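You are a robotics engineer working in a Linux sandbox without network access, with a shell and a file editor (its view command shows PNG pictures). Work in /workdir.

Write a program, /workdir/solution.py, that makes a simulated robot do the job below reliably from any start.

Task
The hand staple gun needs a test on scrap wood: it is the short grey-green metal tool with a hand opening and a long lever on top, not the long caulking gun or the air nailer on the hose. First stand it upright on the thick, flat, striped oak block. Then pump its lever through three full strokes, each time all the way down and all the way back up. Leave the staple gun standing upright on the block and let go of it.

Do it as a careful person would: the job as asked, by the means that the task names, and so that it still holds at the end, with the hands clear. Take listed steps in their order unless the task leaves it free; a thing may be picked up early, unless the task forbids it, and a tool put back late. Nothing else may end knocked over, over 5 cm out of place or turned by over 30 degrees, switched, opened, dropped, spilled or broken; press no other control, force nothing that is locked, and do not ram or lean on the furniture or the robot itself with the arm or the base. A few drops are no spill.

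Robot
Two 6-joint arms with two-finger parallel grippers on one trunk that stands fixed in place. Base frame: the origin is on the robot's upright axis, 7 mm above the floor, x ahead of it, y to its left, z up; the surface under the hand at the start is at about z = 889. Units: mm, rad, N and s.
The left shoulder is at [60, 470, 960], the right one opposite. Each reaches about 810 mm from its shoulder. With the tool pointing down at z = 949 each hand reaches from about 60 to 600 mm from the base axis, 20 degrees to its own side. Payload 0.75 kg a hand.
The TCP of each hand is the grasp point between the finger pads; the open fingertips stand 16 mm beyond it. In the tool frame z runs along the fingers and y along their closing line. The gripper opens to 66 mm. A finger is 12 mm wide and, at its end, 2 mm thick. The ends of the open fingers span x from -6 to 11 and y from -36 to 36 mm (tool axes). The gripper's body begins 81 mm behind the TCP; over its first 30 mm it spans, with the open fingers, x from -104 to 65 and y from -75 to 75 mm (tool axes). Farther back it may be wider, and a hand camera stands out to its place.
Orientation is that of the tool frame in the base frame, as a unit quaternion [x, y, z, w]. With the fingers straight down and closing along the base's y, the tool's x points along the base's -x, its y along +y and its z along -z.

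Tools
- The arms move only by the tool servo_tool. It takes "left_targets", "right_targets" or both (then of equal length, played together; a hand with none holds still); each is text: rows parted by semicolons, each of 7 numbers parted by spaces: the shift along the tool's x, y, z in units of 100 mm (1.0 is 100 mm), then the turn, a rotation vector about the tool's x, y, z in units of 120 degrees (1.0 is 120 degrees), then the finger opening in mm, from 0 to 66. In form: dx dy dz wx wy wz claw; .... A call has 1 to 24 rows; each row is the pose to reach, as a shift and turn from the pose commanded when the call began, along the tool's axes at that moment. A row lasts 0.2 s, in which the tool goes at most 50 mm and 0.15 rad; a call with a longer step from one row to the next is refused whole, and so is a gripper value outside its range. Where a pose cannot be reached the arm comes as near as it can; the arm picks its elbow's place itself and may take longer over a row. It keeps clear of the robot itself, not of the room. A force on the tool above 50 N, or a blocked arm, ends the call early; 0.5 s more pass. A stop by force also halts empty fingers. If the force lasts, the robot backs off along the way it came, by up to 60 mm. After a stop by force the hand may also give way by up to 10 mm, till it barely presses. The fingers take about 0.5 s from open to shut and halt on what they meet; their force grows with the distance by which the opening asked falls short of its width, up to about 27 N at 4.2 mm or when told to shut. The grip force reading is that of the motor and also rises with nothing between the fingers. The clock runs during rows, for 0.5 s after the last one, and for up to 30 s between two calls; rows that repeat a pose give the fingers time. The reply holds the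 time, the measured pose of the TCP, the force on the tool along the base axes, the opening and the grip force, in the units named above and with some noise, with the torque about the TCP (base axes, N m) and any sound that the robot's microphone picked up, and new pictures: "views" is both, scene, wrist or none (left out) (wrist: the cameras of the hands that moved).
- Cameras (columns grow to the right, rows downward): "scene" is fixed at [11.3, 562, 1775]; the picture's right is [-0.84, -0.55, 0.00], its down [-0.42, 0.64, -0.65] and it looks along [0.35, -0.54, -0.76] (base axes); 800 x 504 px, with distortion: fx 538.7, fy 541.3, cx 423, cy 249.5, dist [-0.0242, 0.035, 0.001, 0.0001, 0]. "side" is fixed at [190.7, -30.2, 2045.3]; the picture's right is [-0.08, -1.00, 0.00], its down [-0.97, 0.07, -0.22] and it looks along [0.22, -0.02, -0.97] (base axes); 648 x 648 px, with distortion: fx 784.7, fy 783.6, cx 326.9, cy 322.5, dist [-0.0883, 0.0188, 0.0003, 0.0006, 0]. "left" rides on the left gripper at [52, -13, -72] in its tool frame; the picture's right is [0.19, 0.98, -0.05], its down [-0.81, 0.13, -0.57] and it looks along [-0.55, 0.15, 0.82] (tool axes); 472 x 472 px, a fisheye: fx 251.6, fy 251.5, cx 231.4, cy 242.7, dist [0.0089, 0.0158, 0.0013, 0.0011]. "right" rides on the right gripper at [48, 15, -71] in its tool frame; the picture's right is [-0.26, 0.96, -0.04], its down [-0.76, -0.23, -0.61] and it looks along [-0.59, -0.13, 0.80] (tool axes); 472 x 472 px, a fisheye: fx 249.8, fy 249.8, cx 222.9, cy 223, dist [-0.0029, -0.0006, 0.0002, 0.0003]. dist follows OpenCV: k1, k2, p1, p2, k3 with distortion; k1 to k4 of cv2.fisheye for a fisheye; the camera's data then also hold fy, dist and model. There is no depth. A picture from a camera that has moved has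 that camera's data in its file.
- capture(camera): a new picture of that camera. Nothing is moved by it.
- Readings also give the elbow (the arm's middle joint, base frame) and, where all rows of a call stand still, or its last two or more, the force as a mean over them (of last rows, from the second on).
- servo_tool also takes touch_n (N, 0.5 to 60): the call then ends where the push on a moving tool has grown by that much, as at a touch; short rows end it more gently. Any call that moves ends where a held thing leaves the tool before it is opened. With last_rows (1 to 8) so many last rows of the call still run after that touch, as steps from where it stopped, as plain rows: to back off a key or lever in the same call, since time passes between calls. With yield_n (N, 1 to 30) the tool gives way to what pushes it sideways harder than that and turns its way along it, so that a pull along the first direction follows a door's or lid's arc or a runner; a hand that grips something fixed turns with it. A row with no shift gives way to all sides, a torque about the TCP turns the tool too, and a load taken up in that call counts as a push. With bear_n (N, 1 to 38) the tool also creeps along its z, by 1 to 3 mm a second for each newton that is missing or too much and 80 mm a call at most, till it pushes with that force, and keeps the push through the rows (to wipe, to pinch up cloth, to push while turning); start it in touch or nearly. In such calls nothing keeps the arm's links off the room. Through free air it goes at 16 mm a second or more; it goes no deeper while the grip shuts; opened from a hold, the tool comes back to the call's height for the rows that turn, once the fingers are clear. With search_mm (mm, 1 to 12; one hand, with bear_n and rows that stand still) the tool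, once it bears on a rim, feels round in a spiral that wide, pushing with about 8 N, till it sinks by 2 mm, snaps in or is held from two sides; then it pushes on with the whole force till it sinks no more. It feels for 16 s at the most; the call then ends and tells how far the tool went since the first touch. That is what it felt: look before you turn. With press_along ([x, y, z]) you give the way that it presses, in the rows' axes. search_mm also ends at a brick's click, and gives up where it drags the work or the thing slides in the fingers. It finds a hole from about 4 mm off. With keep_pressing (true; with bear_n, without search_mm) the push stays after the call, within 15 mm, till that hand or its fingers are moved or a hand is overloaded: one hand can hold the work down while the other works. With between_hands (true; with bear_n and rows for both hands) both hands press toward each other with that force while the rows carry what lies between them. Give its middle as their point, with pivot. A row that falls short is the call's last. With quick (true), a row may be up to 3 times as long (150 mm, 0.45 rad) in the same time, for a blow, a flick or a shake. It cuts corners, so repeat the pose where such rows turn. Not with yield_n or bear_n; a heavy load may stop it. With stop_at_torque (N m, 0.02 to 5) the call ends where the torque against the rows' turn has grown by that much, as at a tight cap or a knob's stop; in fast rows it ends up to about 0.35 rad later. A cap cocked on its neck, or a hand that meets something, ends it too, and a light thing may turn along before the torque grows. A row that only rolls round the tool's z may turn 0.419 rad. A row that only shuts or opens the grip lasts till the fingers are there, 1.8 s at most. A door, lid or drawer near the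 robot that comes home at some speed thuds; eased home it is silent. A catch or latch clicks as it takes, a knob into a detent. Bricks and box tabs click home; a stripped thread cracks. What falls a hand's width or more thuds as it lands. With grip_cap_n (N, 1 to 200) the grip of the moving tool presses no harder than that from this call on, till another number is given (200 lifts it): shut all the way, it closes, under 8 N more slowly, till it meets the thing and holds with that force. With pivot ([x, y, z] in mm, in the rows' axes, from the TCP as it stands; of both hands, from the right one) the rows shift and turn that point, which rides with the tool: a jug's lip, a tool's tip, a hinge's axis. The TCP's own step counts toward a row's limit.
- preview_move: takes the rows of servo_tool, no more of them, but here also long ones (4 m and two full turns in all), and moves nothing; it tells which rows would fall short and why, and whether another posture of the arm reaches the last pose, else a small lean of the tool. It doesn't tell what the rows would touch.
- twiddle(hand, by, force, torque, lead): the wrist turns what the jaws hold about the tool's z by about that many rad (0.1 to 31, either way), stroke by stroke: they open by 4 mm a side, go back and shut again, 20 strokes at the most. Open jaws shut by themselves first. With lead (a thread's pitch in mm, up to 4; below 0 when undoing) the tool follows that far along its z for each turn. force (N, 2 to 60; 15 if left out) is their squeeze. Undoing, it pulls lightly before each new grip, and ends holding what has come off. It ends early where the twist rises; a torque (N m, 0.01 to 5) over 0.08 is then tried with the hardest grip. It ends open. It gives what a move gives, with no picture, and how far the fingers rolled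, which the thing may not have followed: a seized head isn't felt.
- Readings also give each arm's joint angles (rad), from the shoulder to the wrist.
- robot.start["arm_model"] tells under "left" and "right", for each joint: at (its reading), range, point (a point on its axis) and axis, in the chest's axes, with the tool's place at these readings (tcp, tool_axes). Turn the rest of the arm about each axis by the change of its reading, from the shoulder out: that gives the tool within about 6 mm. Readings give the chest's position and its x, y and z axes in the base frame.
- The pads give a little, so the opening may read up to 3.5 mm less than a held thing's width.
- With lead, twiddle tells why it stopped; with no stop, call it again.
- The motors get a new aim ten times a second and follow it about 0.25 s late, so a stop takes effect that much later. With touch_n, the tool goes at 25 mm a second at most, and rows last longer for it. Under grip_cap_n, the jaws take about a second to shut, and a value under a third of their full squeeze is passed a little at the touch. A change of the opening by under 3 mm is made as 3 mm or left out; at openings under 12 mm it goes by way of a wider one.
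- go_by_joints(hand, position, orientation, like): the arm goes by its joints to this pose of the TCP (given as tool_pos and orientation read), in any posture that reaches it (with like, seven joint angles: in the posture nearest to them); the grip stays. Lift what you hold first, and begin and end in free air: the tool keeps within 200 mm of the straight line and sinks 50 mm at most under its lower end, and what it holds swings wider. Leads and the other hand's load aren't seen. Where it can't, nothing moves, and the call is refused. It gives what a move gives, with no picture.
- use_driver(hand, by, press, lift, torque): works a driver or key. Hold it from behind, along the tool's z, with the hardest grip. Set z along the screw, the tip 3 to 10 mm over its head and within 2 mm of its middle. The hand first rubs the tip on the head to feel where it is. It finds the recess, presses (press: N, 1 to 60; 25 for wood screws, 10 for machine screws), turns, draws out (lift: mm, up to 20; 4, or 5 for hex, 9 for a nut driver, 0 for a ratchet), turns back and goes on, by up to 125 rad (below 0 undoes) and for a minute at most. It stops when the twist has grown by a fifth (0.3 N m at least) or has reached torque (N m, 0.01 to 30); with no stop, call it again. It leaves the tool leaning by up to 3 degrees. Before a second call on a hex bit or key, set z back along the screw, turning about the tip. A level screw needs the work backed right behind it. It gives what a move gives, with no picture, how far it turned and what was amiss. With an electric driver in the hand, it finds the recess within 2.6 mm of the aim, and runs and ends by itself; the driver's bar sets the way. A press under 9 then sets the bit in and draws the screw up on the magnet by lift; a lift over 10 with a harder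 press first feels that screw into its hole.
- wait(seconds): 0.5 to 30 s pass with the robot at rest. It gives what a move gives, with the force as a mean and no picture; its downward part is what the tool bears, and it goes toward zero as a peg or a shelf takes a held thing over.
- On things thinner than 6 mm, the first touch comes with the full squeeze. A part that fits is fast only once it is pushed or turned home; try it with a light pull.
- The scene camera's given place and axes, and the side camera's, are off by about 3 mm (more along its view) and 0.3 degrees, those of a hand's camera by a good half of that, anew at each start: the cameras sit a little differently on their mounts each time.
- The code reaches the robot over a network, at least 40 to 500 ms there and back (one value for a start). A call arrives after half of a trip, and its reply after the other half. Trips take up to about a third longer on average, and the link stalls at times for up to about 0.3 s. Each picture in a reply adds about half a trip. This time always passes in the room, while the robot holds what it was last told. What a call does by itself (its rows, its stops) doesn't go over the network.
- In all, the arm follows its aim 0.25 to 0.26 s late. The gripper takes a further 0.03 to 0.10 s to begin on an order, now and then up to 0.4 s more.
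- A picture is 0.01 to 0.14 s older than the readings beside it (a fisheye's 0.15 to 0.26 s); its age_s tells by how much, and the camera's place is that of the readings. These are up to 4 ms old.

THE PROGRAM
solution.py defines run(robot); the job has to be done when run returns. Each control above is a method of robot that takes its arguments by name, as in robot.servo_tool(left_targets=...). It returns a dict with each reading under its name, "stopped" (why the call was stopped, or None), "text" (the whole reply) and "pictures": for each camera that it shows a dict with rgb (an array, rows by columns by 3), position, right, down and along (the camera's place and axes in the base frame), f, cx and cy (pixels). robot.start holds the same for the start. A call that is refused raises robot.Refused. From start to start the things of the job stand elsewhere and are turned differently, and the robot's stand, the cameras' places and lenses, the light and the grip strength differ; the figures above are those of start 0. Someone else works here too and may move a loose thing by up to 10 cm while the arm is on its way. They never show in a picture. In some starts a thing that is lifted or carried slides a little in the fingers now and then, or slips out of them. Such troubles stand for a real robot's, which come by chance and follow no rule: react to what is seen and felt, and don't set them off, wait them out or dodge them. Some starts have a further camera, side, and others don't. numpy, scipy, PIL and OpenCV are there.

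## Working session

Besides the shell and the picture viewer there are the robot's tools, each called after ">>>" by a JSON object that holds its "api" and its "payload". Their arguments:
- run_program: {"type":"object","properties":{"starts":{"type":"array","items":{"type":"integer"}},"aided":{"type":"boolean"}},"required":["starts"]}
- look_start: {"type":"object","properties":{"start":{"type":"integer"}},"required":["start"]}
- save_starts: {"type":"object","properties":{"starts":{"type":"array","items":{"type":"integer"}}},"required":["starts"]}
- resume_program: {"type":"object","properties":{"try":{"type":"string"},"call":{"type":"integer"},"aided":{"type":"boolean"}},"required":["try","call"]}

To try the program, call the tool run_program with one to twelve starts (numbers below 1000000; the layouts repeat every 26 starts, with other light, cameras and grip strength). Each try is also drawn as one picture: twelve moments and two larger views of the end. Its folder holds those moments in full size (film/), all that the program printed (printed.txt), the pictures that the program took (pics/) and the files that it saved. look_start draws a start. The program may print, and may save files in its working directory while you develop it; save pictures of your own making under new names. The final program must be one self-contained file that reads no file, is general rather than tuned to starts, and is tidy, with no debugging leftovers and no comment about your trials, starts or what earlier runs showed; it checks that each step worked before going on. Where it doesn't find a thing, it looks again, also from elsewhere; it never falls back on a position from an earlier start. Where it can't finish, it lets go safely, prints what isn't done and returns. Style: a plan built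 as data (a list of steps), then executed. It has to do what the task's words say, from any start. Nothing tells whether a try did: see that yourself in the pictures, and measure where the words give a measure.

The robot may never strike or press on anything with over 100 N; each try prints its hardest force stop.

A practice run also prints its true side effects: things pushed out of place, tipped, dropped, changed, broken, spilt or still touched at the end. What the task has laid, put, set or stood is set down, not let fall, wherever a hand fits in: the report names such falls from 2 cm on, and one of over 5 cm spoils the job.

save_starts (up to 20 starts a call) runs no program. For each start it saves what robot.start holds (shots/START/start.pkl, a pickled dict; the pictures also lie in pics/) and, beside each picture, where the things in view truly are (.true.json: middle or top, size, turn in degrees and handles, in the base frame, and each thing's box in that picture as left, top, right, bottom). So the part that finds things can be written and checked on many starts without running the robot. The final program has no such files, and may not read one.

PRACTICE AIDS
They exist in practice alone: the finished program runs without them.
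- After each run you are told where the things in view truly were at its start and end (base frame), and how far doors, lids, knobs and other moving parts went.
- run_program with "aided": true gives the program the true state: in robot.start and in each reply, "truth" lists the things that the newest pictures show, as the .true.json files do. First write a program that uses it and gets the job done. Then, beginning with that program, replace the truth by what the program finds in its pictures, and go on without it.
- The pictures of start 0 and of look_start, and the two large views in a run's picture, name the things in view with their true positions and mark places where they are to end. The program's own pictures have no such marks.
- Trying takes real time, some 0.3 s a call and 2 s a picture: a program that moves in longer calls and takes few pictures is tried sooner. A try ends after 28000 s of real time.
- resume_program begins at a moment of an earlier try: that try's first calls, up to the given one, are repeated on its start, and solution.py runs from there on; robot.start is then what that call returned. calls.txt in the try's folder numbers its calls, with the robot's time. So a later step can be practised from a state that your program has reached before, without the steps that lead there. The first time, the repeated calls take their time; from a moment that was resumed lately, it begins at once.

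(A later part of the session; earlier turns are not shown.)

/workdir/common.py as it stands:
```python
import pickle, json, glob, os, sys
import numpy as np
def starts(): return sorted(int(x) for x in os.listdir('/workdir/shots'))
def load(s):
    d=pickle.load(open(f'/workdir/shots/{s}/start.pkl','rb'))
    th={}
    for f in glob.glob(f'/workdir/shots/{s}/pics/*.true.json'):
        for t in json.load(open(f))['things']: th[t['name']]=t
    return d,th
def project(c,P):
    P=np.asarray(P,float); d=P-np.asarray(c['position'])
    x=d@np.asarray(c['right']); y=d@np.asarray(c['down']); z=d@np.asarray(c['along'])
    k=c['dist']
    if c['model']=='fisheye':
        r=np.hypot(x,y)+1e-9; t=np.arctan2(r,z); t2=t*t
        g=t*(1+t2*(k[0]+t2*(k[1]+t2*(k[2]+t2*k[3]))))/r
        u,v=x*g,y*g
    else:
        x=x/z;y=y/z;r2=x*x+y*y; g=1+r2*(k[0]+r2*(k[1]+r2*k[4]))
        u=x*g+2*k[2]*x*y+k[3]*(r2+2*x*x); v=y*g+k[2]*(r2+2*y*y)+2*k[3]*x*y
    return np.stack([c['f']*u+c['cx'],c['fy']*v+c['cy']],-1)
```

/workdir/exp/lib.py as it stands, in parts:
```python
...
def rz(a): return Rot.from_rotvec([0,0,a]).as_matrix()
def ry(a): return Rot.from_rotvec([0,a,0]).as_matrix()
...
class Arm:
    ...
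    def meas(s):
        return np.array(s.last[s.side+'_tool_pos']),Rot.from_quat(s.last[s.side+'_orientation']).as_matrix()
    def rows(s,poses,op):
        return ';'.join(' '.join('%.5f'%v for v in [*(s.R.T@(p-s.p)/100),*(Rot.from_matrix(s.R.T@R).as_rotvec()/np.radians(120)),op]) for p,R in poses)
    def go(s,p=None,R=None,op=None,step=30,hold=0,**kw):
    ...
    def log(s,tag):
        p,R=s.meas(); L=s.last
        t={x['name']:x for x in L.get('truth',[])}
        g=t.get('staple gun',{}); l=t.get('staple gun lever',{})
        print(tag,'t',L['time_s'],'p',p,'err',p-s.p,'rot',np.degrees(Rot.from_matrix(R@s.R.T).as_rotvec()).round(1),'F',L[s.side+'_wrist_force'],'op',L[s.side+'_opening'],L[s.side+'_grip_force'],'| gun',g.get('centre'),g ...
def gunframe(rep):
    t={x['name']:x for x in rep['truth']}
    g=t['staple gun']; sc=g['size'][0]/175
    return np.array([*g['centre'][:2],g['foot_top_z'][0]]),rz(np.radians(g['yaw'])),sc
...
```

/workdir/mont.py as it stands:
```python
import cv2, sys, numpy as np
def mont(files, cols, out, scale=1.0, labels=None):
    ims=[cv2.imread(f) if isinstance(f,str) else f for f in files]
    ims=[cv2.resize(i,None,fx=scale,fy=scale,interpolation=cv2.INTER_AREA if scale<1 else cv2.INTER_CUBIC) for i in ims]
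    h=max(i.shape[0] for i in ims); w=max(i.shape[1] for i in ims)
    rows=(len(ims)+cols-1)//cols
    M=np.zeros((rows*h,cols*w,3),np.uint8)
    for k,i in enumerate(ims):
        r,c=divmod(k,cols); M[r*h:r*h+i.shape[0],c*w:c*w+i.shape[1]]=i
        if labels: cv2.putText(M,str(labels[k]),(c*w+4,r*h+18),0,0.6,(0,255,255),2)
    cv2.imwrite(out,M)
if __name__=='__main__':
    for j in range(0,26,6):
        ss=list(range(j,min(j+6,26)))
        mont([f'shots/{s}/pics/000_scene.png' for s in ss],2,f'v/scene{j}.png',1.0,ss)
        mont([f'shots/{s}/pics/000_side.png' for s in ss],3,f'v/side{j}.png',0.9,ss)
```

>>> {"api": "run_program", "payload": {"starts": [21,13], "aided": true}}

```text
start 21: the program ran to its end; ended at 87 s after 48 calls; force stops 0; side effects: none; picture: runs/004_start21/film.png
truly, at the start (base frame, mm): staple gun middle [493.0, 253.0, 933.0], turned 2.0 degrees; oak worktop offcut middle [539.0, -41.0, 897.0], turned 88.0 degrees; staple gun lever middle [467.0, 252.0, 1006.0], turned to -0.0 degrees (shut 0.0, open 24.0)
truly, at the end (base frame, mm): staple gun middle [478.0, 267.0, 933.0], turned -3.0 degrees; oak worktop offcut middle [539.0, -41.0, 897.0], turned 88.0 degrees; staple gun lever middle [452.0, 269.0, 1006.0], turned to -0.0 degrees (shut 0.0, open 24.0); nozzle cap middle [671.0, 455.0, 904.0], turned 46.0 degrees; shelf cradle middle [763.0, 307.0, 909.0], turned -137.0 degrees; plywood shelf middle [788.0, 293.0, 939.0], turned -44.0 degrees; marking bench drawer middle [578.0, 171.0, 689.0], slid to 0.0 (shut 0.0, open 303.0); caulking gun middle [586.0, 601.0, 899.0], turned 46.0 degrees; nailer safety nose middle [679.0, -76.0, 907.0], slid to -0.0 (shut 0.0, open 8.0); caulking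 gun trigger middle [531.0, 685.0, 896.0], turned to -0.0 degrees (shut 0.0, open 24.0)
truly, parts that move: staple gun lever turns from 0 (shut) to 24 (open) degrees: -0 at the start, -0 to -0 on the way, -0 at the end; nailer safety nose slides from 0 (shut) to 8 (open) mm: -0 at the start, -0 to -0 on the way, -0 at the end; marking bench drawer slides from 0 (shut) to 303 (open) mm: 0 at the start, 0 to 0 on the way, 0 at the end; caulking gun trigger turns from 0 (shut) to 24 (open) degrees: -0 at the start, -0 to -0 on the way, -0 at the end
, -1.8, 6.8] op 66.0 0.0 | gun [486.0, 255.0, 933.0] 1.0 0 lev -0.0
lift t 36.2 p [ 437.4  253.  1031.4] err [ -1.18  -1.17 -26.35] rot [1.8 3.  0. ] F [2.6, -0.5, -17.6] op 24.8 21.2 | gun [473.0, 262.0, 944.0] 4.0 8 lev -0.0
wait t 40.0 p [ 437.4  253.  1031.7] err [ -1.18  -1.17 -26.05] rot [1.7 3.  0.1] F [2.4, -1.1, -17.8] op 24.8 21.4 | gun [472.0, 262.0, 945.0] 4.0 8 lev -0.0
down t 41.8 p [ 437.9  254.4 1018.4] err [-0.68  0.23  2.65] rot [-0.6  0.1  0.3] F [-1.5, -2.7, 4.3] op 24.1 20.8 | gun [483.0, 262.0, 936.0] 1.0 2 lev -0.0
TEST 25 116 0
at t 48.4 p [511.1 260.6 972.4] err [  4.39  -1.4  -12.63] rot [ 0.6 -1.7 -0.2] F [19.7, -10.8, 3.3] op 65.8 0.0 | gun [483.0, 262.0, 933.0] 0.0 0 lev -0.0
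lift t 52.0 p [ 509.2  261.5 1012.9] err [  2.49  -0.5  -21.13] rot [ 0.7 -1.1 -0.1] F [-10.0, 5.7, -17.3] op 28.8 21.1 | gun [484.0, 264.0, 973.0] -2.0 5 lev -0.0
wait t 55.9 p [ 509.3  261.5 1013.2] err [  2.59  -0.5  -20.83] rot [ 0.7 -1.1 -0.1] F [-10.3, 4.7, -16.7] op 28.8 20.9 | gun [484.0, 264.0, 974.0] -2.0 6 lev -0.0
down t 57.7 p [511.  260.9 977.3] err [  4.29  -1.1  -14.73] rot [ 0.6 -1.5 -0.2] F [16.7, -8.5, -1.0] op 28.6 20.6 | gun [485.0, 264.0, 938.0] -1.0 3 lev -0.0
TEST 50 95 0
at t 63.1 p [515.5 260.6 958.4] err [-14.9   -1.74  -6.71] rot [ 0.3 -2.3  1.7] F [14.5, -7.8, 4.2] op 65.5 0.0 | gun [483.0, 263.0, 933.0] -2.0 0 lev -0.0
lift t 66.1 p [512.4 262.1 991.3] err [-18.    -0.24 -22.81] rot [ 0.8 -1.2  1.8] F [-10.1, 4.8, -16.1] op 28.3 21.1 | gun [480.0, 266.0, 969.0] -2.0 1 lev -0.0
wait t 70.0 p [512.4 262.2 991.3] err [-18.    -0.14 -22.81] rot [ 0.8 -1.2  1.8] F [-4.5, 1.9, -13.5] op 28.3 20.6 | gun [480.0, 266.0, 969.0] -2.0 1 lev -0.0
down t 71.8 p [514.1 261.  960.4] err [-16.3   -1.34 -11.71] rot [ 0.3 -2.1  1.5] F [10.0, -5.0, -2.7] op 28.3 21.1 | gun [482.0, 265.0, 938.0] -2.0 0 lev -0.0
TEST 65 95 0
at t 77.4 p [515.8 261.  956.6] err [-25.82  -1.85  -8.51] rot [ 0.3 -2.4  1.7] F [14.8, -7.6, 4.4] op 66.0 0.1 | gun [480.0, 265.0, 933.0] -2.0 0 lev -0.0
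lift t 80.7 p [512.9 262.5 989.6] err [-28.72  -0.35 -24.51] rot [ 1.  -1.3  1.7] F [-9.1, 4.0, -16.5] op 28.3 20.7 | gun [479.0, 268.0, 964.0] -3.0 7 lev -0.0
wait t 84.5 p [512.7 262.6 989.7] err [-28.92  -0.25 -24.41] rot [ 1.  -1.3  1.7] F [-8.3, 3.2, -15.8] op 28.3 20.0 | gun [478.0, 268.0, 964.0] -3.0 7 lev -0.0
down t 86.3 p [515.7 261.9 960.4] err [-25.92  -0.95 -11.71] rot [ 0.2 -2.3  1.5] F [14.5, -6.5, 2.6] op 28.3 21.1 | gun [480.0, 267.0, 937.0] -3.0 3 lev -0.0

start 13: the program ran to its end; ended at 80 s after 40 calls; force stops 0; side effects: the hand isn't clear of stapler; picture: runs/004_start13/film.png
truly, at the start (base frame, mm): staple gun middle [490.0, 433.0, 1055.0], turned 178.0 degrees; oak worktop offcut middle [449.0, -65.0, 1014.0], turned 100.0 degrees; staple gun lever middle [519.0, 432.0, 1135.0], turned to -0.0 degrees (shut 0.0, open 24.0); nozzle cap middle [579.0, 623.0, 1022.0], turned 40.0 degrees; caulking gun middle [501.0, 794.0, 1016.0], turned 40.0 degrees; plywood shelf middle [710.0, 478.0, 1064.0], turned -93.0 degrees; shelf cradle middle [710.0, 478.0, 1028.0], turned -93.0 degrees
truly, at the end (base frame, mm): staple gun middle [483.0, 432.0, 1055.0], turned 168.0 degrees; oak worktop offcut middle [449.0, -65.0, 1014.0], turned 100.0 degrees; staple gun lever middle [511.0, 426.0, 1135.0], turned to -0.0 degrees (shut 0.0, open 24.0); nozzle cap middle [579.0, 623.0, 1022.0], turned 40.0 degrees; plywood shelf middle [710.0, 478.0, 1064.0], turned -93.0 degrees; shelf cradle middle [710.0, 478.0, 1028.0], turned -93.0 degrees; marking bench drawer middle [505.0, 317.0, 777.0], slid to 0.0 (shut 0.0, open 336.0); caulking gun middle [501.0, 794.0, 1016.0], turned 40.0 degrees; nailer safety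 nose middle [627.0, 47.0, 1026.0], slid to -0.0 (shut 0.0, open 8.0); clipped lamp splice middle [646.0, 810.0, 1010.0], turned -70.0 degrees
truly, parts that move: staple gun lever turns from 0 (shut) to 24 (open) degrees: -0 at the start, -0 to -0 on the way, -0 at the end; marking bench drawer slides from 0 (shut) to 336 (open) mm: 0 at the start, 0 to 0 on the way, 0 at the end; nailer safety nose slides from 0 (shut) to 8 (open) mm: -0 at the start, -0 to -0 on the way, -0 at the end

lift t 23.8 p [ 436.   441.7 1128.5] err [ -0.72  -0.8  -15.64] rot [-0.2  1.5  0. ] F [-10.3, 0.6, -18.2] op 31.6 28.9 | gun [475.0, 442.0, 1083.0] 175.0 21 lev -0.0
wait t 27.8 p [ 436.1  441.6 1129. ] err [ -0.62  -0.9  -15.14] rot [-0.2  1.5  0. ] F [-8.9, 0.4, -17.5] op 31.3 29.2 | gun [475.0, 442.0, 1084.0] 175.0 21 lev -0.0
down t 29.7 p [ 439.1  441.5 1091.2] err [  2.38  -1.   -10.94] rot [-0.2  1.1  0.3] F [11.3, -1.4, 3.3] op 31.3 28.9 | gun [488.0, 436.0, 1058.0] 172.0 6 lev -0.0
TEST 45 100 -70
at t 36.4 p [ 442.2  443.9 1098.9] err [ 0.93 -2.5   3.76] rot [ 0.6 -1.1 -0.8] F [0.7, 1.6, 3.2] op 65.9 0.1 | gun [488.0, 439.0, 1055.0] 171.0 0 lev -0.0
lift t 40.3 p [ 444.6  445.7 1115.9] err [  3.33  -0.7  -28.24] rot [-0.2  3.2 -0.4] F [4.8, -4.2, -15.7] op 32.7 28.9 | gun [484.0, 436.0, 1068.0] 176.0 9 lev -0.0
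wait t 44.2 p [ 445.   445.8 1116.5] err [  3.73  -0.6  -27.64] rot [-0.1  3.2 -0.5] F [2.7, -3.2, -17.0] op 32.7 29.2 | gun [484.0, 436.0, 1069.0] 176.0 9 lev -0.0
down t 46.1 p [ 442.   445.1 1098.9] err [ 0.73 -1.3  -3.24] rot [ 0.  -0.2 -0.6] F [1.2, 2.0, 2.4] op 32.4 29.4 | gun [487.0, 431.0, 1055.0] 172.0 3 lev -0.0
TEST 20 112 -35
at t 53.0 p [ 469.9  434.1 1094.4] err [  3.72  -0.83 -13.36] rot [0.1 1.2 0.1] F [14.8, -2.1, 5.6] op 65.9 0.1 | gun [487.0, 432.0, 1055.0] 172.0 0 lev -0.0
lift t 56.9 p [ 465.2  434.6 1140.7] err [ -0.98  -0.33 -16.06] rot [ 0.   1.5 -0.1] F [-13.0, 0.4, -19.9] op 31.6 28.9 | gun [483.0, 432.0, 1101.0] 169.0 0 lev -0.0
wait t 60.9 p [ 465.1  434.6 1141.1] err [ -1.08  -0.33 -15.66] rot [ 0.   1.5 -0.1] F [-14.0, 0.7, -20.2] op 31.6 28.7 | gun [483.0, 432.0, 1101.0] 169.0 0 lev -0.0
down t 62.8 p [ 467.   434.6 1101.3] err [  0.82  -0.33 -13.46] rot [ 0.1  1.9 -0.1] F [7.3, -1.8, 0.9] op 31.6 29.3 | gun [485.0, 431.0, 1062.0] 169.0 1 lev -0.0
TEST 10 85 -10
at t 69.1 p [ 483.1  431.7 1065.6] err [  9.42  -1.31 -13.77] rot [-0.2 -0.8  0.4] F [19.0, -1.9, 6.5] op 65.6 0.1 | gun [484.0, 431.0, 1055.0] 169.0 0 lev -0.0
lift t 72.9 p [ 477.6  432.5 1111.4] err [  3.92  -0.51 -16.97] rot [-0.3 -0.7  0.4] F [-14.1, 1.3, -18.9] op 29.4 29.1 | gun [479.0, 432.0, 1101.0] 169.0 0 lev -0.0
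wait t 76.9 p [ 477.4  432.4 1112.5] err [  3.72  -0.61 -15.87] rot [-0.2 -0.6  0.4] F [-15.1, 1.6, -20.0] op 29.2 28.5 | gun [479.0, 432.0, 1102.0] 169.0 0 lev -0.0
down t 78.8 p [ 481.2  431.8 1072. ] err [  7.52  -1.21 -14.37] rot [-0.2 -0.5  0.5] F [11.1, -1.0, 0.1] op 29.2 29.3 | gun [483.0, 432.0, 1061.0] 169.0 0 lev -0.0
```

```bash
cd /workdir; for d in $(ls -d runs/* | tail -2); do echo $d; sed 's/ p \[[^]]*\]//; s/rot \[[^]]*\]//' $d/printed.txt; done
```

```text
runs/004_start13
TEST 62 95 -20
at t 4.6 err [ 4.05 -1.88 -8.89]  F [15.3, -2.0, 6.8] op 65.9 0.1 | gun [490.0, 433.0, 1055.0] 178.0 0 lev -0.0
lift t 8.1 err [ -0.55  -0.48 -14.99]  F [-10.2, 0.7, -18.5] op 31.6 28.9 | gun [478.0, 438.0, 1081.0] 179.0 19 lev -0.0
wait t 12.1 err [ -0.55  -0.38 -14.19]  F [-10.1, 0.6, -18.1] op 31.3 29.1 | gun [478.0, 438.0, 1081.0] 179.0 19 lev -0.0
down t 14.1 err [  3.25  -0.98 -11.39]  F [14.3, -2.3, 5.1] op 31.3 29.0 | gun [489.0, 433.0, 1058.0] 175.0 6 lev -0.0
TEST 50 100 -35
at t 20.0 err [ 3.78 -0.7  -9.34]  F [15.6, -1.6, 7.0] op 65.9 0.1 | gun [489.0, 437.0, 1055.0] 174.0 0 lev -0.0
lift t 23.8 err [ -0.72  -0.8  -15.64]  F [-10.3, 0.6, -18.2] op 31.6 28.9 | gun [475.0, 442.0, 1083.0] 175.0 21 lev -0.0
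wait t 27.8 err [ -0.62  -0.9  -15.14]  F [-8.9, 0.4, -17.5] op 31.3 29.2 | gun [475.0, 442.0, 1084.0] 175.0 21 lev -0.0
down t 29.7 err [  2.38  -1.   -10.94]  F [11.3, -1.4, 3.3] op 31.3 28.9 | gun [488.0, 436.0, 1058.0] 172.0 6 lev -0.0
TEST 45 100 -70
at t 36.4 err [ 0.93 -2.5   3.76]  F [0.7, 1.6, 3.2] op 65.9 0.1 | gun [488.0, 439.0, 1055.0] 171.0 0 lev -0.0
lift t 40.3 err [  3.33  -0.7  -28.24]  F [4.8, -4.2, -15.7] op 32.7 28.9 | gun [484.0, 436.0, 1068.0] 176.0 9 lev -0.0
wait t 44.2 err [  3.73  -0.6  -27.64]  F [2.7, -3.2, -17.0] op 32.7 29.2 | gun [484.0, 436.0, 1069.0] 176.0 9 lev -0.0
down t 46.1 err [ 0.73 -1.3  -3.24]  F [1.2, 2.0, 2.4] op 32.4 29.4 | gun [487.0, 431.0, 1055.0] 172.0 3 lev -0.0
TEST 20 112 -35
at t 53.0 err [  3.72  -0.83 -13.36]  F [14.8, -2.1, 5.6] op 65.9 0.1 | gun [487.0, 432.0, 1055.0] 172.0 0 lev -0.0
lift t 56.9 err [ -0.98  -0.33 -16.06]  F [-13.0, 0.4, -19.9] op 31.6 28.9 | gun [483.0, 432.0, 1101.0] 169.0 0 lev -0.0
wait t 60.9 err [ -1.08  -0.33 -15.66]  F [-14.0, 0.7, -20.2] op 31.6 28.7 | gun [483.0, 432.0, 1101.0] 169.0 0 lev -0.0
down t 62.8 err [  0.82  -0.33 -13.46]  F [7.3, -1.8, 0.9] op 31.6 29.3 | gun [485.0, 431.0, 1062.0] 169.0 1 lev -0.0
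TEST 10 85 -10
at t 69.1 err [  9.42  -1.31 -13.77]  F [19.0, -1.9, 6.5] op 65.6 0.1 | gun [484.0, 431.0, 1055.0] 169.0 0 lev -0.0
lift t 72.9 err [  3.92  -0.51 -16.97]  F [-14.1, 1.3, -18.9] op 29.4 29.1 | gun [479.0, 432.0, 1101.0] 169.0 0 lev -0.0
wait t 76.9 err [  3.72  -0.61 -15.87]  F [-15.1, 1.6, -20.0] op 29.2 28.5 | gun [479.0, 432.0, 1102.0] 169.0 0 lev -0.0
down t 78.8 err [  7.52  -1.21 -14.37]  F [11.1, -1.0, 0.1] op 29.2 29.3 | gun [483.0, 432.0, 1061.0] 169.0 0 lev -0.0
runs/004_start21
TEST -20 131 20
at t 4.4 err [-0.04 -1.24 -3.46]  F [9.1, -6.1, 4.7] op 66.0 0.1 | gun [493.0, 253.0, 933.0] 2.0 0 lev -0.0
lift t 7.6 err [ -2.04  -0.34 -18.86]  F [-7.4, 5.4, -16.2] op 20.7 20.7 | gun [490.0, 255.0, 968.0] 2.0 2 lev -0.0
wait t 11.5 err [ -2.14  -0.34 -18.66]  F [-8.1, 4.5, -16.1] op 20.7 21.3 | gun [489.0, 255.0, 968.0] 2.0 2 lev -0.0
down t 13.3 err [-1.64 -1.34 -6.76]  F [3.6, -2.4, -0.3] op 20.7 20.4 | gun [491.0, 254.0, 938.0] 2.0 1 lev -0.0
TEST -35 136 20
at t 18.1 err [ 0.58  0.16 -3.51]  F [9.6, -7.0, 4.8] op 66.0 0.0 | gun [490.0, 253.0, 933.0] 2.0 0 lev -0.0
lift t 21.3 err [ -0.92   0.16 -18.51]  F [-6.7, 5.0, -16.5] op 20.8 21.0 | gun [473.0, 256.0, 964.0] 2.0 13 lev -0.0
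wait t 25.2 err [ -0.92   0.16 -18.31]  F [-6.6, 5.5, -16.0] op 20.8 21.2 | gun [472.0, 256.0, 964.0] 2.0 13 lev -0.0
down t 27.0 err [-0.42 -0.84 -5.71]  F [8.2, -5.1, 2.1] op 21.0 20.7 | gun [486.0, 255.0, 938.0] 2.0 3 lev -0.0
TEST -50 141 60
at t 32.9 err [ 0.22 -0.47  6.65]  F [-0.3, -1.8, 6.8] op 66.0 0.0 | gun [486.0, 255.0, 933.0] 1.0 0 lev -0.0
lift t 36.2 err [ -1.18  -1.17 -26.35]  F [2.6, -0.5, -17.6] op 24.8 21.2 | gun [473.0, 262.0, 944.0] 4.0 8 lev -0.0
wait t 40.0 err [ -1.18  -1.17 -26.05]  F [2.4, -1.1, -17.8] op 24.8 21.4 | gun [472.0, 262.0, 945.0] 4.0 8 lev -0.0
down t 41.8 err [-0.68  0.23  2.65]  F [-1.5, -2.7, 4.3] op 24.1 20.8 | gun [483.0, 262.0, 936.0] 1.0 2 lev -0.0
TEST 25 116 0
at t 48.4 err [  4.39  -1.4  -12.63]  F [19.7, -10.8, 3.3] op 65.8 0.0 | gun [483.0, 262.0, 933.0] 0.0 0 lev -0.0
lift t 52.0 err [  2.49  -0.5  -21.13]  F [-10.0, 5.7, -17.3] op 28.8 21.1 | gun [484.0, 264.0, 973.0] -2.0 5 lev -0.0
wait t 55.9 err [  2.59  -0.5  -20.83]  F [-10.3, 4.7, -16.7] op 28.8 20.9 | gun [484.0, 264.0, 974.0] -2.0 6 lev -0.0
down t 57.7 err [  4.29  -1.1  -14.73]  F [16.7, -8.5, -1.0] op 28.6 20.6 | gun [485.0, 264.0, 938.0] -1.0 3 lev -0.0
TEST 50 95 0
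at t 63.1 err [-14.9   -1.74  -6.71]  F [14.5, -7.8, 4.2] op 65.5 0.0 | gun [483.0, 263.0, 933.0] -2.0 0 lev -0.0
lift t 66.1 err [-18.    -0.24 -22.81]  F [-10.1, 4.8, -16.1] op 28.3 21.1 | gun [480.0, 266.0, 969.0] -2.0 1 lev -0.0
wait t 70.0 err [-18.    -0.14 -22.81]  F [-4.5, 1.9, -13.5] op 28.3 20.6 | gun [480.0, 266.0, 969.0] -2.0 1 lev -0.0
down t 71.8 err [-16.3   -1.34 -11.71]  F [10.0, -5.0, -2.7] op 28.3 21.1 | gun [482.0, 265.0, 938.0] -2.0 0 lev -0.0
TEST 65 95 0
at t 77.4 err [-25.82  -1.85  -8.51]  F [14.8, -7.6, 4.4] op 66.0 0.1 | gun [480.0, 265.0, 933.0] -2.0 0 lev -0.0
lift t 80.7 err [-28.72  -0.35 -24.51]  F [-9.1, 4.0, -16.5] op 28.3 20.7 | gun [479.0, 268.0, 964.0] -3.0 7 lev -0.0
wait t 84.5 err [-28.92  -0.25 -24.41]  F [-8.3, 3.2, -15.8] op 28.3 20.0 | gun [478.0, 268.0, 964.0] -3.0 7 lev -0.0
down t 86.3 err [-25.92  -0.95 -11.71]  F [14.5, -6.5, 2.6] op 28.3 21.1 | gun [480.0, 267.0, 937.0] -3.0 3 lev -0.0
```

```bash
cd /workdir
cat >> exp/lib.py <<'E'
SH={'left':np.array([60,470,960.]),'right':np.array([60,-470,960.])}; SG={'left':-1,'right':1}
def fk(side,q):
    A=rz(q[0]); e=SH[side]+A@ry(q[1])@[59.55,0,300]; F=A@ry(q[1]+q[2]); w=e+300*F[:,2]
    R=F@rz(q[3])@ry(q[4])@rz(q[5]); return w+199.7*R[:,2],R
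def ik(side,p,R):
    w=p-199.7*R[:,2]-SH[side]; q0=np.arctan2(w[1],w[0]); d=np.linalg.norm(w); a=305.85;b=300
    if d>605: print('OUT',d); d=605
    t=np.arctan2(np.hypot(w[0],w[1]),w[2]); q1=t-np.arccos((a*a+d*d-b*b)/2/a/d)-0.196; f=t+np.arccos((b*b+d*d-a*a)/2/b/d)
    M=(rz(q0)@ry(f)).T@R
    return np.array([q0,q1,f-q1,np.arctan2(M[1,2],M[0,2]),np.arccos(M[2,2]),np.arctan2(M[2,1],-M[2,0])])
def qread(a):
    q=np.array(a.last[a.side+'_joint angles'])[[0,1,3,4,5,6]]; q[[0,3,5]]*=SG[a.side]; return q
E
cat > exp/e3.py <<'E'
def run(robot):
    a=Arm(robot,'left'); G=gunframe(robot.start)
    print(qread(a),ik('left',a.p,a.R))
    a.go(np.r_[a.p[:2],G[0][2]+270],op=0,step=45)
    for pitch,roll in ((60,0),(68,90)):
        o,Rg,sc=G=gunframe(a.last)
        def arc(ang,r=115): return o+sc*Rg@(np.array([46.8,0,109.5])+ry(ang)@[-r,0,5])
        top=arc(np.radians(18)); d=top-SH['left']; hd=np.arctan2(d[1],d[0])
        R=rz(hd)@ry(np.radians(180-pitch))@rz(np.radians(roll)); tip=np.array([9,0,16]) if roll==0 else np.array([2,0,16])
        print('TEST',pitch,roll,'heading',np.degrees(hd).round(),'top',top,'bottom',arc(np.radians(-6)))
        a.go(top+[0,0,70]-R@tip,R,step=45)
        a.go(top+[0,0,25]-R@tip,R,views='both')
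        path=[a.p]; last=None
        for k in range(16):
            p,Rm=a.meas(); t=p+Rm@tip
            ang=np.clip(np.arcsin(((t[2]-6-o[2])/sc-114.5)/115),np.radians(-6),np.radians(18))
            e=arc(ang)-t; e[2]=-12
            a.go(a.p+e,step=8); path.append(a.p)
            p,Rm=a.meas(); t2=p+Rm@tip; T={x['name']:x for x in a.last['truth']}; g=T['staple gun']
            print(k,'tip',(Rg.T@(t2-o)).round(1),'dq',np.degrees(qread(a)-ik('left',a.p,a.R)).round(1),'F',a.last['left_wrist_force'],'gun',(Rg.T@(g['centre']-o)).round(),g['tilt'],T['staple gun lever']['now'])
            if a.last['stopped'] or (t[2]-t2[2]<1.5 and k>3): break
        a.go(views='both')
        a.last=robot.servo_tool(left_targets=a.rows([(p,R) for p in path[::-1]],0)); a.p=path[0]
        a.go(a.p+[0,0,50]); a.log('up')
E
cat exp/lib.py exp/e3.py > solution.py; grep -l "plywood" shots/*/pics/*.true.json | wc -l; python3 - <<'E'
from common import *
from scipy.spatial.transform import Rotation as Rot
P=[]
for s in starts():
    d,th=load(s)
    for h in ('left','right'):
        R=Rot.from_quat(d[h+'_orientation']).as_matrix(); P.append(R.T@(d['pictures'][h]['position']-d[h+'_tool_pos']))
    if s<26 and 'plywood shelf' in th: print(s,th['oak worktop offcut']['size'][0]/260,th['staple gun']['foot_top_z'][0],[(th[k]['centre'],th[k]['size'],th[k]['yaw'],th[k]['foot_top_z']) for k in ('plywood shelf','shelf cradle') if k in th])
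P=np.array(P); print(P.min(0),P.max(0),P.std(0)); print(P[:10].round())
E
```

```text
12
13 1.05 994.0 [([710.0, 478.0, 1064.0], [336.0, 21.0, 112.0], -93.0, [1008.0, 1120.0]), ([710.0, 478.0, 1028.0], [294.0, 126.0, 68.0], -93.0, [994.0, 1062.0])]
14 0.9615384615384616 799.0 [([712.0, 252.0, 855.0], [308.0, 19.0, 90.0], -87.0, [810.0, 900.0])]
17 0.9192307692307692 781.0 [([688.0, 211.0, 835.0], [294.0, 18.0, 88.0], -43.0, [791.0, 879.0]), ([689.0, 199.0, 807.0], [258.0, 110.0, 54.0], -82.0, [781.0, 834.0])]
[ 41.23959758 -19.65755319 -74.61711982] [ 57.02563154  19.13989464 -66.73579089] [ 3.2236102  13.61708624  2.11926764]
[[ 52. -14. -71.]
 [ 48.  15. -69.]
 [ 53. -15. -73.]
 [ 49.  16. -68.]
 [ 46. -11. -72.]
 [ 48.  17. -69.]
 [ 46. -14. -71.]
 [ 50.  10. -69.]
 [ 54. -13. -75.]
 [ 48.  18. -71.]]
```

>>> {"api": "run_program", "payload": {"starts": [9,22], "aided": true}}

```text
start 9: the program ran to its end; ended at 44 s after 35 calls; force stops 0; side effects: none; picture: runs/005_start9/film.png
truly, at the start (base frame, mm): staple gun middle [698.0, 216.0, 1037.0], turned -23.0 degrees; oak worktop offcut middle [688.0, -214.0, 995.0], turned 106.0 degrees; staple gun lever middle [671.0, 227.0, 1119.0], turned to -0.0 degrees (shut 0.0, open 24.0)
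truly, at the end (base frame, mm): staple gun middle [690.0, 222.0, 1037.0], turned -23.0 degrees; oak worktop offcut middle [688.0, -214.0, 995.0], turned 106.0 degrees; staple gun lever middle [662.0, 233.0, 1119.0], turned to -0.0 degrees (shut 0.0, open 24.0); nozzle cap middle [879.0, 333.0, 1004.0], turned 31.0 degrees; plywood shelf middle [928.0, 162.0, 1043.0], turned -142.0 degrees; caulking gun middle [827.0, 517.0, 997.0], turned 32.0 degrees; shelf cradle middle [928.0, 162.0, 1008.0], turned -142.0 degrees
truly, parts that move: staple gun lever turns from 0 (shut) to 24 (open) degrees: -0 at the start, -0 to 24 on the way, -0 at the end; caulking gun trigger turns from 0 (shut) to 24 (open) degrees: -0 at the start, -0 to -0 on the way, -0 at the end; marking bench drawer slides from 0 (shut) to 343 (open) mm: 0 at the start, 0 to 0 on the way, 0 at the end
6, 20.7] gun [ 0.  0. 62.] 0 9.2
5 tip [-71.5   0.2 140. ] dq [-0.1 -1.  -1.3  0.1 -1.   0.1] F [14.5, -7.1, 21.4] gun [ 0.  0. 62.] 0 11.4
6 tip [-72.6   0.5 134.1] dq [-0.1 -1.5 -1.5  0.5 -1.2 -0.3] F [13.5, -4.5, 23.8] gun [ 0.  0. 62.] 0 14.1
7 tip [-72.9   0.8 127.9] dq [ 0.  -2.  -1.6  0.3 -1.3 -0.1] F [14.6, -6.2, 26.5] gun [ 0.  0. 62.] 0 17.0
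8 tip [-72.5   0.2 122.8] dq [ 0.1 -2.3 -1.8 -0.2 -1.5  0.3] F [12.3, -5.5, 28.4] gun [ 0.  0. 62.] 0 19.3
9 tip [-72.8   0.4 116.7] dq [ 0.1 -2.7 -2.1 -0.1 -1.5  0.3] F [13.3, -3.4, 31.0] gun [ 0.  0. 62.] 0 22.0
10 tip [-72.8   0.8 112.7] dq [ 0.2 -3.3 -2.3  0.1 -1.7  0.1] F [11.6, -2.5, 33.2] gun [ 0.  0. 62.] 0 24.0
11 tip [-71.3   0.7 112.5] dq [ 0.3 -3.9 -2.6 -0.3 -2.3  0.6] F [15.1, -5.5, 39.6] gun [ 0.  0. 62.] 0 24.0
up t 22.0 p [ 629.4  245.2 1219.3] err [ 0.45  0.14 -7.41] rot [ 0.1  0.1 -0.1] F [-20.7, 8.2, -14.6] op 0.0 24.1 | gun [698.0, 216.0, 1037.0] -23.0 0 lev -0.0
TEST 68 90 heading -22.0 top [ 637.65  241.62 1135.92] bottom [ 630.66  244.58 1085.06]
0 tip [-67.2  -1.6 167.4] dq [-0.6  1.  -0.3  2.  -0.1 -1.5] F [16.5, -8.9, 10.7] gun [-5. -0. 62.] 0 3.0
1 tip [-67.5  -0.6 164.8] dq [-0.5  0.2 -0.5  2.1 -0.3 -1.4] F [10.9, -7.2, 11.9] gun [-5.  1. 62.] 0 4.2
2 tip [-67.1   0.7 160.4] dq [-0.5 -0.3 -0.8  1.9 -0.3 -1.4] F [7.6, -4.6, 14.6] gun [-3.  2. 62.] 0 5.9
3 tip [-67.9   1.1 151. ] dq [-0.4 -0.4 -0.8  1.8 -0.5 -1.2] F [9.7, -5.7, 15.0] gun [-2.  2. 62.] 0 9.5
4 tip [-69.4   1.  141.9] dq [-0.2 -0.4 -1.1  1.8 -0.7 -1.2] F [13.8, -5.8, 17.2] gun [-1.  3. 62.] 0 12.9
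5 tip [-72.1   1.2 135.1] dq [ 0.  -0.8 -1.1  0.  -0.9  0.7] F [15.2, -7.5, 19.3] gun [-3.  3. 62.] 0 15.6
6 tip [-73.1   1.1 129.6] dq [ 0.1 -1.2 -1.3  1.4 -1.  -0.7] F [13.3, -6.3, 21.0] gun [-4.  3. 62.] 0 17.7
7 tip [-73.9   0.7 124.6] dq [ 0.2 -1.9 -1.3 -1.  -1.3  1.7] F [11.2, -5.6, 23.0] gun [-5.  3. 62.] 0 19.7
8 tip [-74.5   0.7 121.7] dq [ 0.3 -2.7 -1.3 -4.6 -1.3  5.3] F [5.9, -5.3, 23.7] gun [-6.  3. 62.] 0 21.0
9 tip [-73.8   0.5 119.1] dq [  0.4  -3.4  -2.  -85.3  -0.7  86.1] F [-1.2, -2.1, 25.6] gun [-5.  3. 62.] 0 22.0
10 tip [-72.   -0.3 115.2] dq [   0.5   -3.7   -2.3 -158.5   -4.6  159.5] F [-0.9, -0.2, 29.5] gun [-3.  2. 62.] 0 23.5
11 tip [-72.2   0.  114.7] dq [   0.3   -4.5   -2.7 -178.8   -9.1  179.4] F [-1.1, 3.5, 34.9] gun [-3.  2. 62.] 0 24.0
up t 44.0 p [ 622.1  248.1 1214.5] err [-1.02  2.89 -2.41] rot [ 0.4  0.2 -0.1] F [-18.1, 6.4, -12.3] op 0.0 23.8 | gun [690.0, 222.0, 1037.0] -23.0 0 lev -0.0

start 22: the program crashed; ended at 47 s after 41 calls; force stops 0; side effects: stapler lever is still touched; picture: runs/005_start22/film.png
truly, at the start (base frame, mm): staple gun middle [653.0, 114.0, 928.0], turned 78.0 degrees; oak worktop offcut middle [501.0, -238.0, 887.0], turned 98.0 degrees; staple gun lever middle [647.0, 85.0, 1009.0], turned to -0.0 degrees (shut 0.0, open 24.0); caulking gun rod middle [472.0, 657.0, 895.0], slid to 0.0 (shut 0.0, open 143.0); caulking gun middle [687.0, 529.0, 890.0], turned 48.0 degrees; caulking gun trigger middle [622.0, 620.0, 887.0], turned to -0.0 degrees (shut 0.0, open 24.0)
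truly, at the end (base frame, mm): staple gun middle [654.0, 114.0, 928.0], turned 78.0 degrees; oak worktop offcut middle [501.0, -238.0, 887.0], turned 98.0 degrees; staple gun lever middle [648.0, 83.0, 998.0], turned to 8.3 degrees (shut 0.0, open 24.0); plywood shelf middle [796.0, 118.0, 928.0], turned -94.0 degrees; shelf cradle middle [796.0, 118.0, 897.0], turned -94.0 degrees; nailer safety nose middle [666.0, -241.0, 899.0], slid to -0.0 (shut 0.0, open 8.0); marking bench drawer middle [593.0, 49.0, 676.0], slid to 0.0 (shut 0.0, open 338.0); nozzle cap middle [789.0, 370.0, 896.0], turned 48.0 degrees; nailer trigger middle [766.0, -313.0, 899.0], slid to -0.0 (shut 0.0, open 7.0); brad nailer middle [760.0, -351.0, 899.0], turned 177.0 degrees
truly, parts that move: staple gun lever turns from 0 (shut) to 24 (open) degrees: -0 at the start, -0 to 24 on the way, 8.3 at the end; caulking gun rod slides from 0 (shut) to 143 (open) mm: 0 at the start, 0 to 0 on the way, 0 at the end; caulking gun trigger turns from 0 (shut) to 24 (open) degrees: -0 at the start, -0 to -0 on the way, -0 at the end; nailer safety nose slides from 0 (shut) to 8 (open) mm: -0 at the start, -0 to -0 on the way, -0 at the end; marking bench drawer slides from 0 (shut) to 338 (open) mm: 0 at the start, 0 to 0 on the way, 0 at the end; nailer trigger slides from 0 (shut) to 7 (open) mm: -0 at the start, -0 to -0 on the way, -0 at the end; nailer magazine slides from 0 (shut) to 116 (open) mm: 0 at the start, 0 to 0 on the way, 0 at the end
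  0.5 157.1] dq [-0.1  1.  -1.3  1.7  0.3 -1.3] F [19.7, -14.4, 8.1] gun [-0.  1. 61.] 1 1.1
2 tip [-67.4   0.6 155.8] dq [-0.2  0.3 -1.4  2.5  0.3 -2.1] F [13.7, -9.7, 9.7] gun [-0.  1. 61.] 1 1.9
3 tip [-67.4   0.6 154.9] dq [-0.2 -0.6 -1.5  3.3  0.3 -2.9] F [9.5, -8.1, 11.9] gun [-0.  1. 61.] 1 2.3
4 tip [-69.    0.9 151.3] dq [-0.3 -1.3 -1.3  2.9  0.1 -2.5] F [7.9, -8.5, 14.1] gun [-0.  1. 61.] 1 4.1
5 tip [-70.9  -1.1 144.9] dq [-0.4 -1.4 -1.8  3.6 -0.  -3.5] F [5.8, -10.4, 16.9] gun [ 0.  0. 61.] 0 7.4
6 tip [-72.    0.9 139.9] dq [ -0.4  -2.   -1.6 -15.6  -0.4  15.4] F [5.1, -13.6, 17.5] gun [-0.  1. 62.] 1 10.0
7 tip [-72.6  -0.5 136.5] dq [  -0.5   -2.5   -2.1 -158.1   -2.3  157.9] F [2.5, -10.7, 19.5] gun [-0.  1. 61.] 1 11.6
8 tip [-72.7  -0.5 133.8] dq [  -0.6   -3.1   -2.1 -175.1   -6.4  175.8] F [6.4, -9.0, 24.0] gun [-0.  1. 61.] 1 13.1
9 tip [-73.5  -0.1 131.4] dq [ -0.9  -3.8  -2.  178.7 -10.4 182.7] F [7.1, -8.9, 27.4] gun [-0.  1. 61.] 1 14.6
10 tip [-73.8  -0.5 129.6] dq [ -1.   -4.4  -2.2 179.8 -13.7 181.9] F [1.9, -7.6, 31.6] gun [ 0.  0. 61.] 0 15.9
11 tip [-74.3  -1.3 127. ] dq [ -1.1  -5.   -2.5 179.7 -17.  182.1] F [2.0, -8.0, 33.8] gun [ 0.  0. 61.] 0 17.5
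12 tip [-74.7  -0.7 123.8] dq [ -1.3  -5.6  -2.7 180.  -20.8 182.2] F [2.7, -8.5, 36.4] gun [ 0.  0. 61.] 0 19.3
13 tip [-75.1  -0.7 120.7] dq [ -1.4  -6.3  -2.9 180.5 -24.2 181.9] F [-1.4, -7.7, 39.8] gun [ 0.  0. 61.] 0 21.4
14 tip [-75.1  -0.5 117.6] dq [ -1.6  -7.   -2.9 180.6 -27.7 182. ] F [-4.3, -6.9, 42.8] gun [ 0.  0. 61.] 0 23.3
15 tip [-75.4  -0.4 116.9] dq [ -1.9  -7.8  -2.9 180.3 -30.8 182.3] F [-13.2, -0.5, 47.2] gun [ 0.  0. 61.] 0 23.9
STOP stopped in row 1 (left hand): the arm was blocked (hand on something outside); the commanded pose is now the measured one
Traceback (most recent call last):
  File "solution.py", line 77, in run
    a.last=robot.servo_tool(left_targets=a.rows([(p,R) for p in path[::-1]],0)); a.p=path[0]
           ~~~~~~~~~~~~~~~~^^^^^^^^^^^^^^^^^^^^^^^^^^^^^^^^^^^^^^^^^^^^^^^^^^^^
Refused: row 1 steps farther than a row can; nothing moved
```

```bash
cd /workdir; head -12 runs/005_start9/printed.txt; head -24 runs/005_start22/printed.txt; python3 - <<'E'
from mont import mont
import cv2,glob
ims=[]
for d,(y,x) in (('runs/005_start9/pics/',(200,180)),('runs/005_start22/pics/',(200,250))):
    fs=sorted(glob.glob(d+'*_scene.png'))[1:]
    for f in fs[:4]: ims.append(cv2.resize(cv2.imread(f)[y:y+300,x:x+340],None,fx=1.15,fy=1.15,interpolation=cv2.INTER_CUBIC))
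ims=[(255*(i/255.)**0.7).astype('uint8') for i in ims]
mont(ims,4,'v/a.png')
E
```

```text
[ 0.   -0.34  1.59 -0.    1.9   0.  ] [ 0.   -0.34  1.59  0.    1.9   0.  ]
TEST 60 0 heading -22.0 top [ 637.65  241.62 1135.92] bottom [ 630.66  244.58 1085.06]
0 tip [-71.4  -0.8 165.8] dq [-0.1  1.1 -0.4  0.  -0.5  0.1] F [19.1, -8.9, 12.3] gun [ 0.  0. 62.] 0 0.1
1 tip [-69.5  -0.5 164.3] dq [-0.1  0.2 -0.4  0.2 -0.4 -0.1] F [11.1, -4.6, 13.1] gun [ 0.  0. 62.] 0 0.4
2 tip [-67.3  -0.6 156.8] dq [-0.2 -0.3  0.   0.3 -0.9 -0.2] F [13.7, -6.3, 13.5] gun [ 0.  0. 62.] 0 3.4
3 tip [-68.2   0.3 149.5] dq [-0.2 -0.4 -0.5  0.2 -1.1 -0.1] F [16.1, -7.6, 17.8] gun [ 0.  0. 62.] 0 6.8
4 tip [-69.9   0.4 144.5] dq [-0.1 -0.6 -0.9  0.1 -1.  -0.1] F [15.6, -6.6, 20.7] gun [ 0.  0. 62.] 0 9.2
5 tip [-71.5   0.2 140. ] dq [-0.1 -1.  -1.3  0.1 -1.   0.1] F [14.5, -7.1, 21.4] gun [ 0.  0. 62.] 0 11.4
6 tip [-72.6   0.5 134.1] dq [-0.1 -1.5 -1.5  0.5 -1.2 -0.3] F [13.5, -4.5, 23.8] gun [ 0.  0. 62.] 0 14.1
7 tip [-72.9   0.8 127.9] dq [ 0.  -2.  -1.6  0.3 -1.3 -0.1] F [14.6, -6.2, 26.5] gun [ 0.  0. 62.] 0 17.0
8 tip [-72.5   0.2 122.8] dq [ 0.1 -2.3 -1.8 -0.2 -1.5  0.3] F [12.3, -5.5, 28.4] gun [ 0.  0. 62.] 0 19.3
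9 tip [-72.8   0.4 116.7] dq [ 0.1 -2.7 -2.1 -0.1 -1.5  0.3] F [13.3, -3.4, 31.0] gun [ 0.  0. 62.] 0 22.0
[ 0.   -0.34  1.59 -0.    1.9   0.  ] [-0.   -0.34  1.59  0.    1.9   0.  ]
TEST 60 0 heading -36.0 top [ 639.59   50.9  1025.35] bottom [638.03  43.59 975.31]
0 tip [-63.7  -1.3 157.3] dq [ 0.1  1.4 -0.5  0.8  0.1 -0.3] F [23.3, -15.3, 8.4] gun [ 0.  0. 61.] 0 -0.0
1 tip [-63.1  -2.1 154.3] dq [ 0.5  1.1 -1.   0.8  0.2 -0.2] F [18.7, -11.6, 8.7] gun [ 0.  0. 61.] 0 1.3
2 tip [-67.1  -0.1 150.2] dq [ 0.6  0.5 -1.1  0.7  0.1 -0.1] F [20.7, -11.5, 11.6] gun [ 0.  0. 61.] 0 3.8
3 tip [-68.8  -0.6 147.9] dq [ 0.5 -0.1 -1.4  0.5  0.1 -0.1] F [14.9, -7.1, 13.3] gun [ 0.  0. 61.] 0 5.1
4 tip [-69.1  -0.5 141.9] dq [ 0.6 -0.5 -1.5  0.6  0.   0. ] F [17.6, -9.9, 14.4] gun [ 0.  0. 61.] 0 7.9
5 tip [-71.5   0.2 138.9] dq [ 0.6 -1.1 -1.4  0.5 -0.2  0. ] F [15.3, -8.5, 18.2] gun [ 0.  0. 61.] 0 9.5
6 tip [-72.3  -0.2 136. ] dq [ 0.5 -1.7 -1.5  0.7 -0.4 -0.2] F [12.8, -7.8, 19.0] gun [ 0.  0. 61.] 0 11.0
7 tip [-72.8  -0.3 133.1] dq [ 0.3 -2.4 -1.9  0.7 -0.3 -0.2] F [10.3, -4.8, 20.9] gun [ 0.  0. 61.] 0 12.3
8 tip [-73.1  -0.5 129.7] dq [ 0.2 -3.  -1.9  0.5 -0.5 -0.1] F [8.0, -4.2, 23.5] gun [ 0.  0. 61.] 0 13.9
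9 tip [-73.8  -0.2 126.3] dq [ 0.3 -3.6 -1.9  0.5 -0.7 -0.1] F [6.4, -5.5, 26.2] gun [ 0.  0. 61.] 0 15.7
10 tip [-74.5  -1.1 122.3] dq [ 0.1 -4.1 -2.3  0.7 -0.6 -0.3] F [4.2, -5.9, 28.0] gun [ 0.  0. 61.] 0 17.5
11 tip [-74.7  -0.4 118.1] dq [-0.1 -4.5 -2.2  1.  -0.9 -0.5] F [3.5, -4.9, 29.0] gun [ 0.  0. 61.] 0 19.6
12 tip [-75.5   0.1 113.4] dq [-0.3 -5.1 -2.3  0.6 -1.2 -0.3] F [2.3, -7.4, 32.8] gun [ 0.  0. 61.] 0 21.8
13 tip [-76.8  -1.1 108.9] dq [-0.7 -5.3 -2.8  1.6 -1.2 -1.2] F [0.4, -6.2, 35.2] gun [ 0.  0. 61.] 0 24.0
14 tip [-76.5  -1.6 108.8] dq [-1.  -6.  -3.1  6.8 -1.5 -6.5] F [6.3, -9.8, 40.2] gun [ 0.  0. 61.] 0 24.0
up t 25.4 p [ 632.7   54.3 1113.6] err [ 0.69 -2.08 -2.55] rot [0.7 0.3 0.1] F [-26.2, 19.5, -11.2] op 0.0 20.0 | gun [653.0, 114.0, 928.0] 78.0 0 lev -0.0
TEST 68 90 heading -36.0 top [ 639.59   50.9  1025.35] bottom [638.03  43.59 975.31]
0 tip [-65.4  -0.9 159.5] dq [-0.2  1.6 -1.3  1.6  0.7 -1.2] F [20.1, -14.7, 4.7] gun [-0.  1. 61.] 1 -0.0
1 tip [-66.5   0.5 157.1] dq [-0.1  1.  -1.3  1.7  0.3 -1.3] F [19.7, -14.4, 8.1] gun [-0.  1. 61.] 1 1.1
2 tip [-67.4   0.6 155.8] dq [-0.2  0.3 -1.4  2.5  0.3 -2.1] F [13.7, -9.7, 9.7] gun [-0.  1. 61.] 1 1.9
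3 tip [-67.4   0.6 154.9] dq [-0.2 -0.6 -1.5  3.3  0.3 -2.9] F [9.5, -8.1, 11.9] gun [-0.  1. 61.] 1 2.3
4 tip [-69.    0.9 151.3] dq [-0.3 -1.3 -1.3  2.9  0.1 -2.5] F [7.9, -8.5, 14.1] gun [-0.  1. 61.] 1 4.1
```

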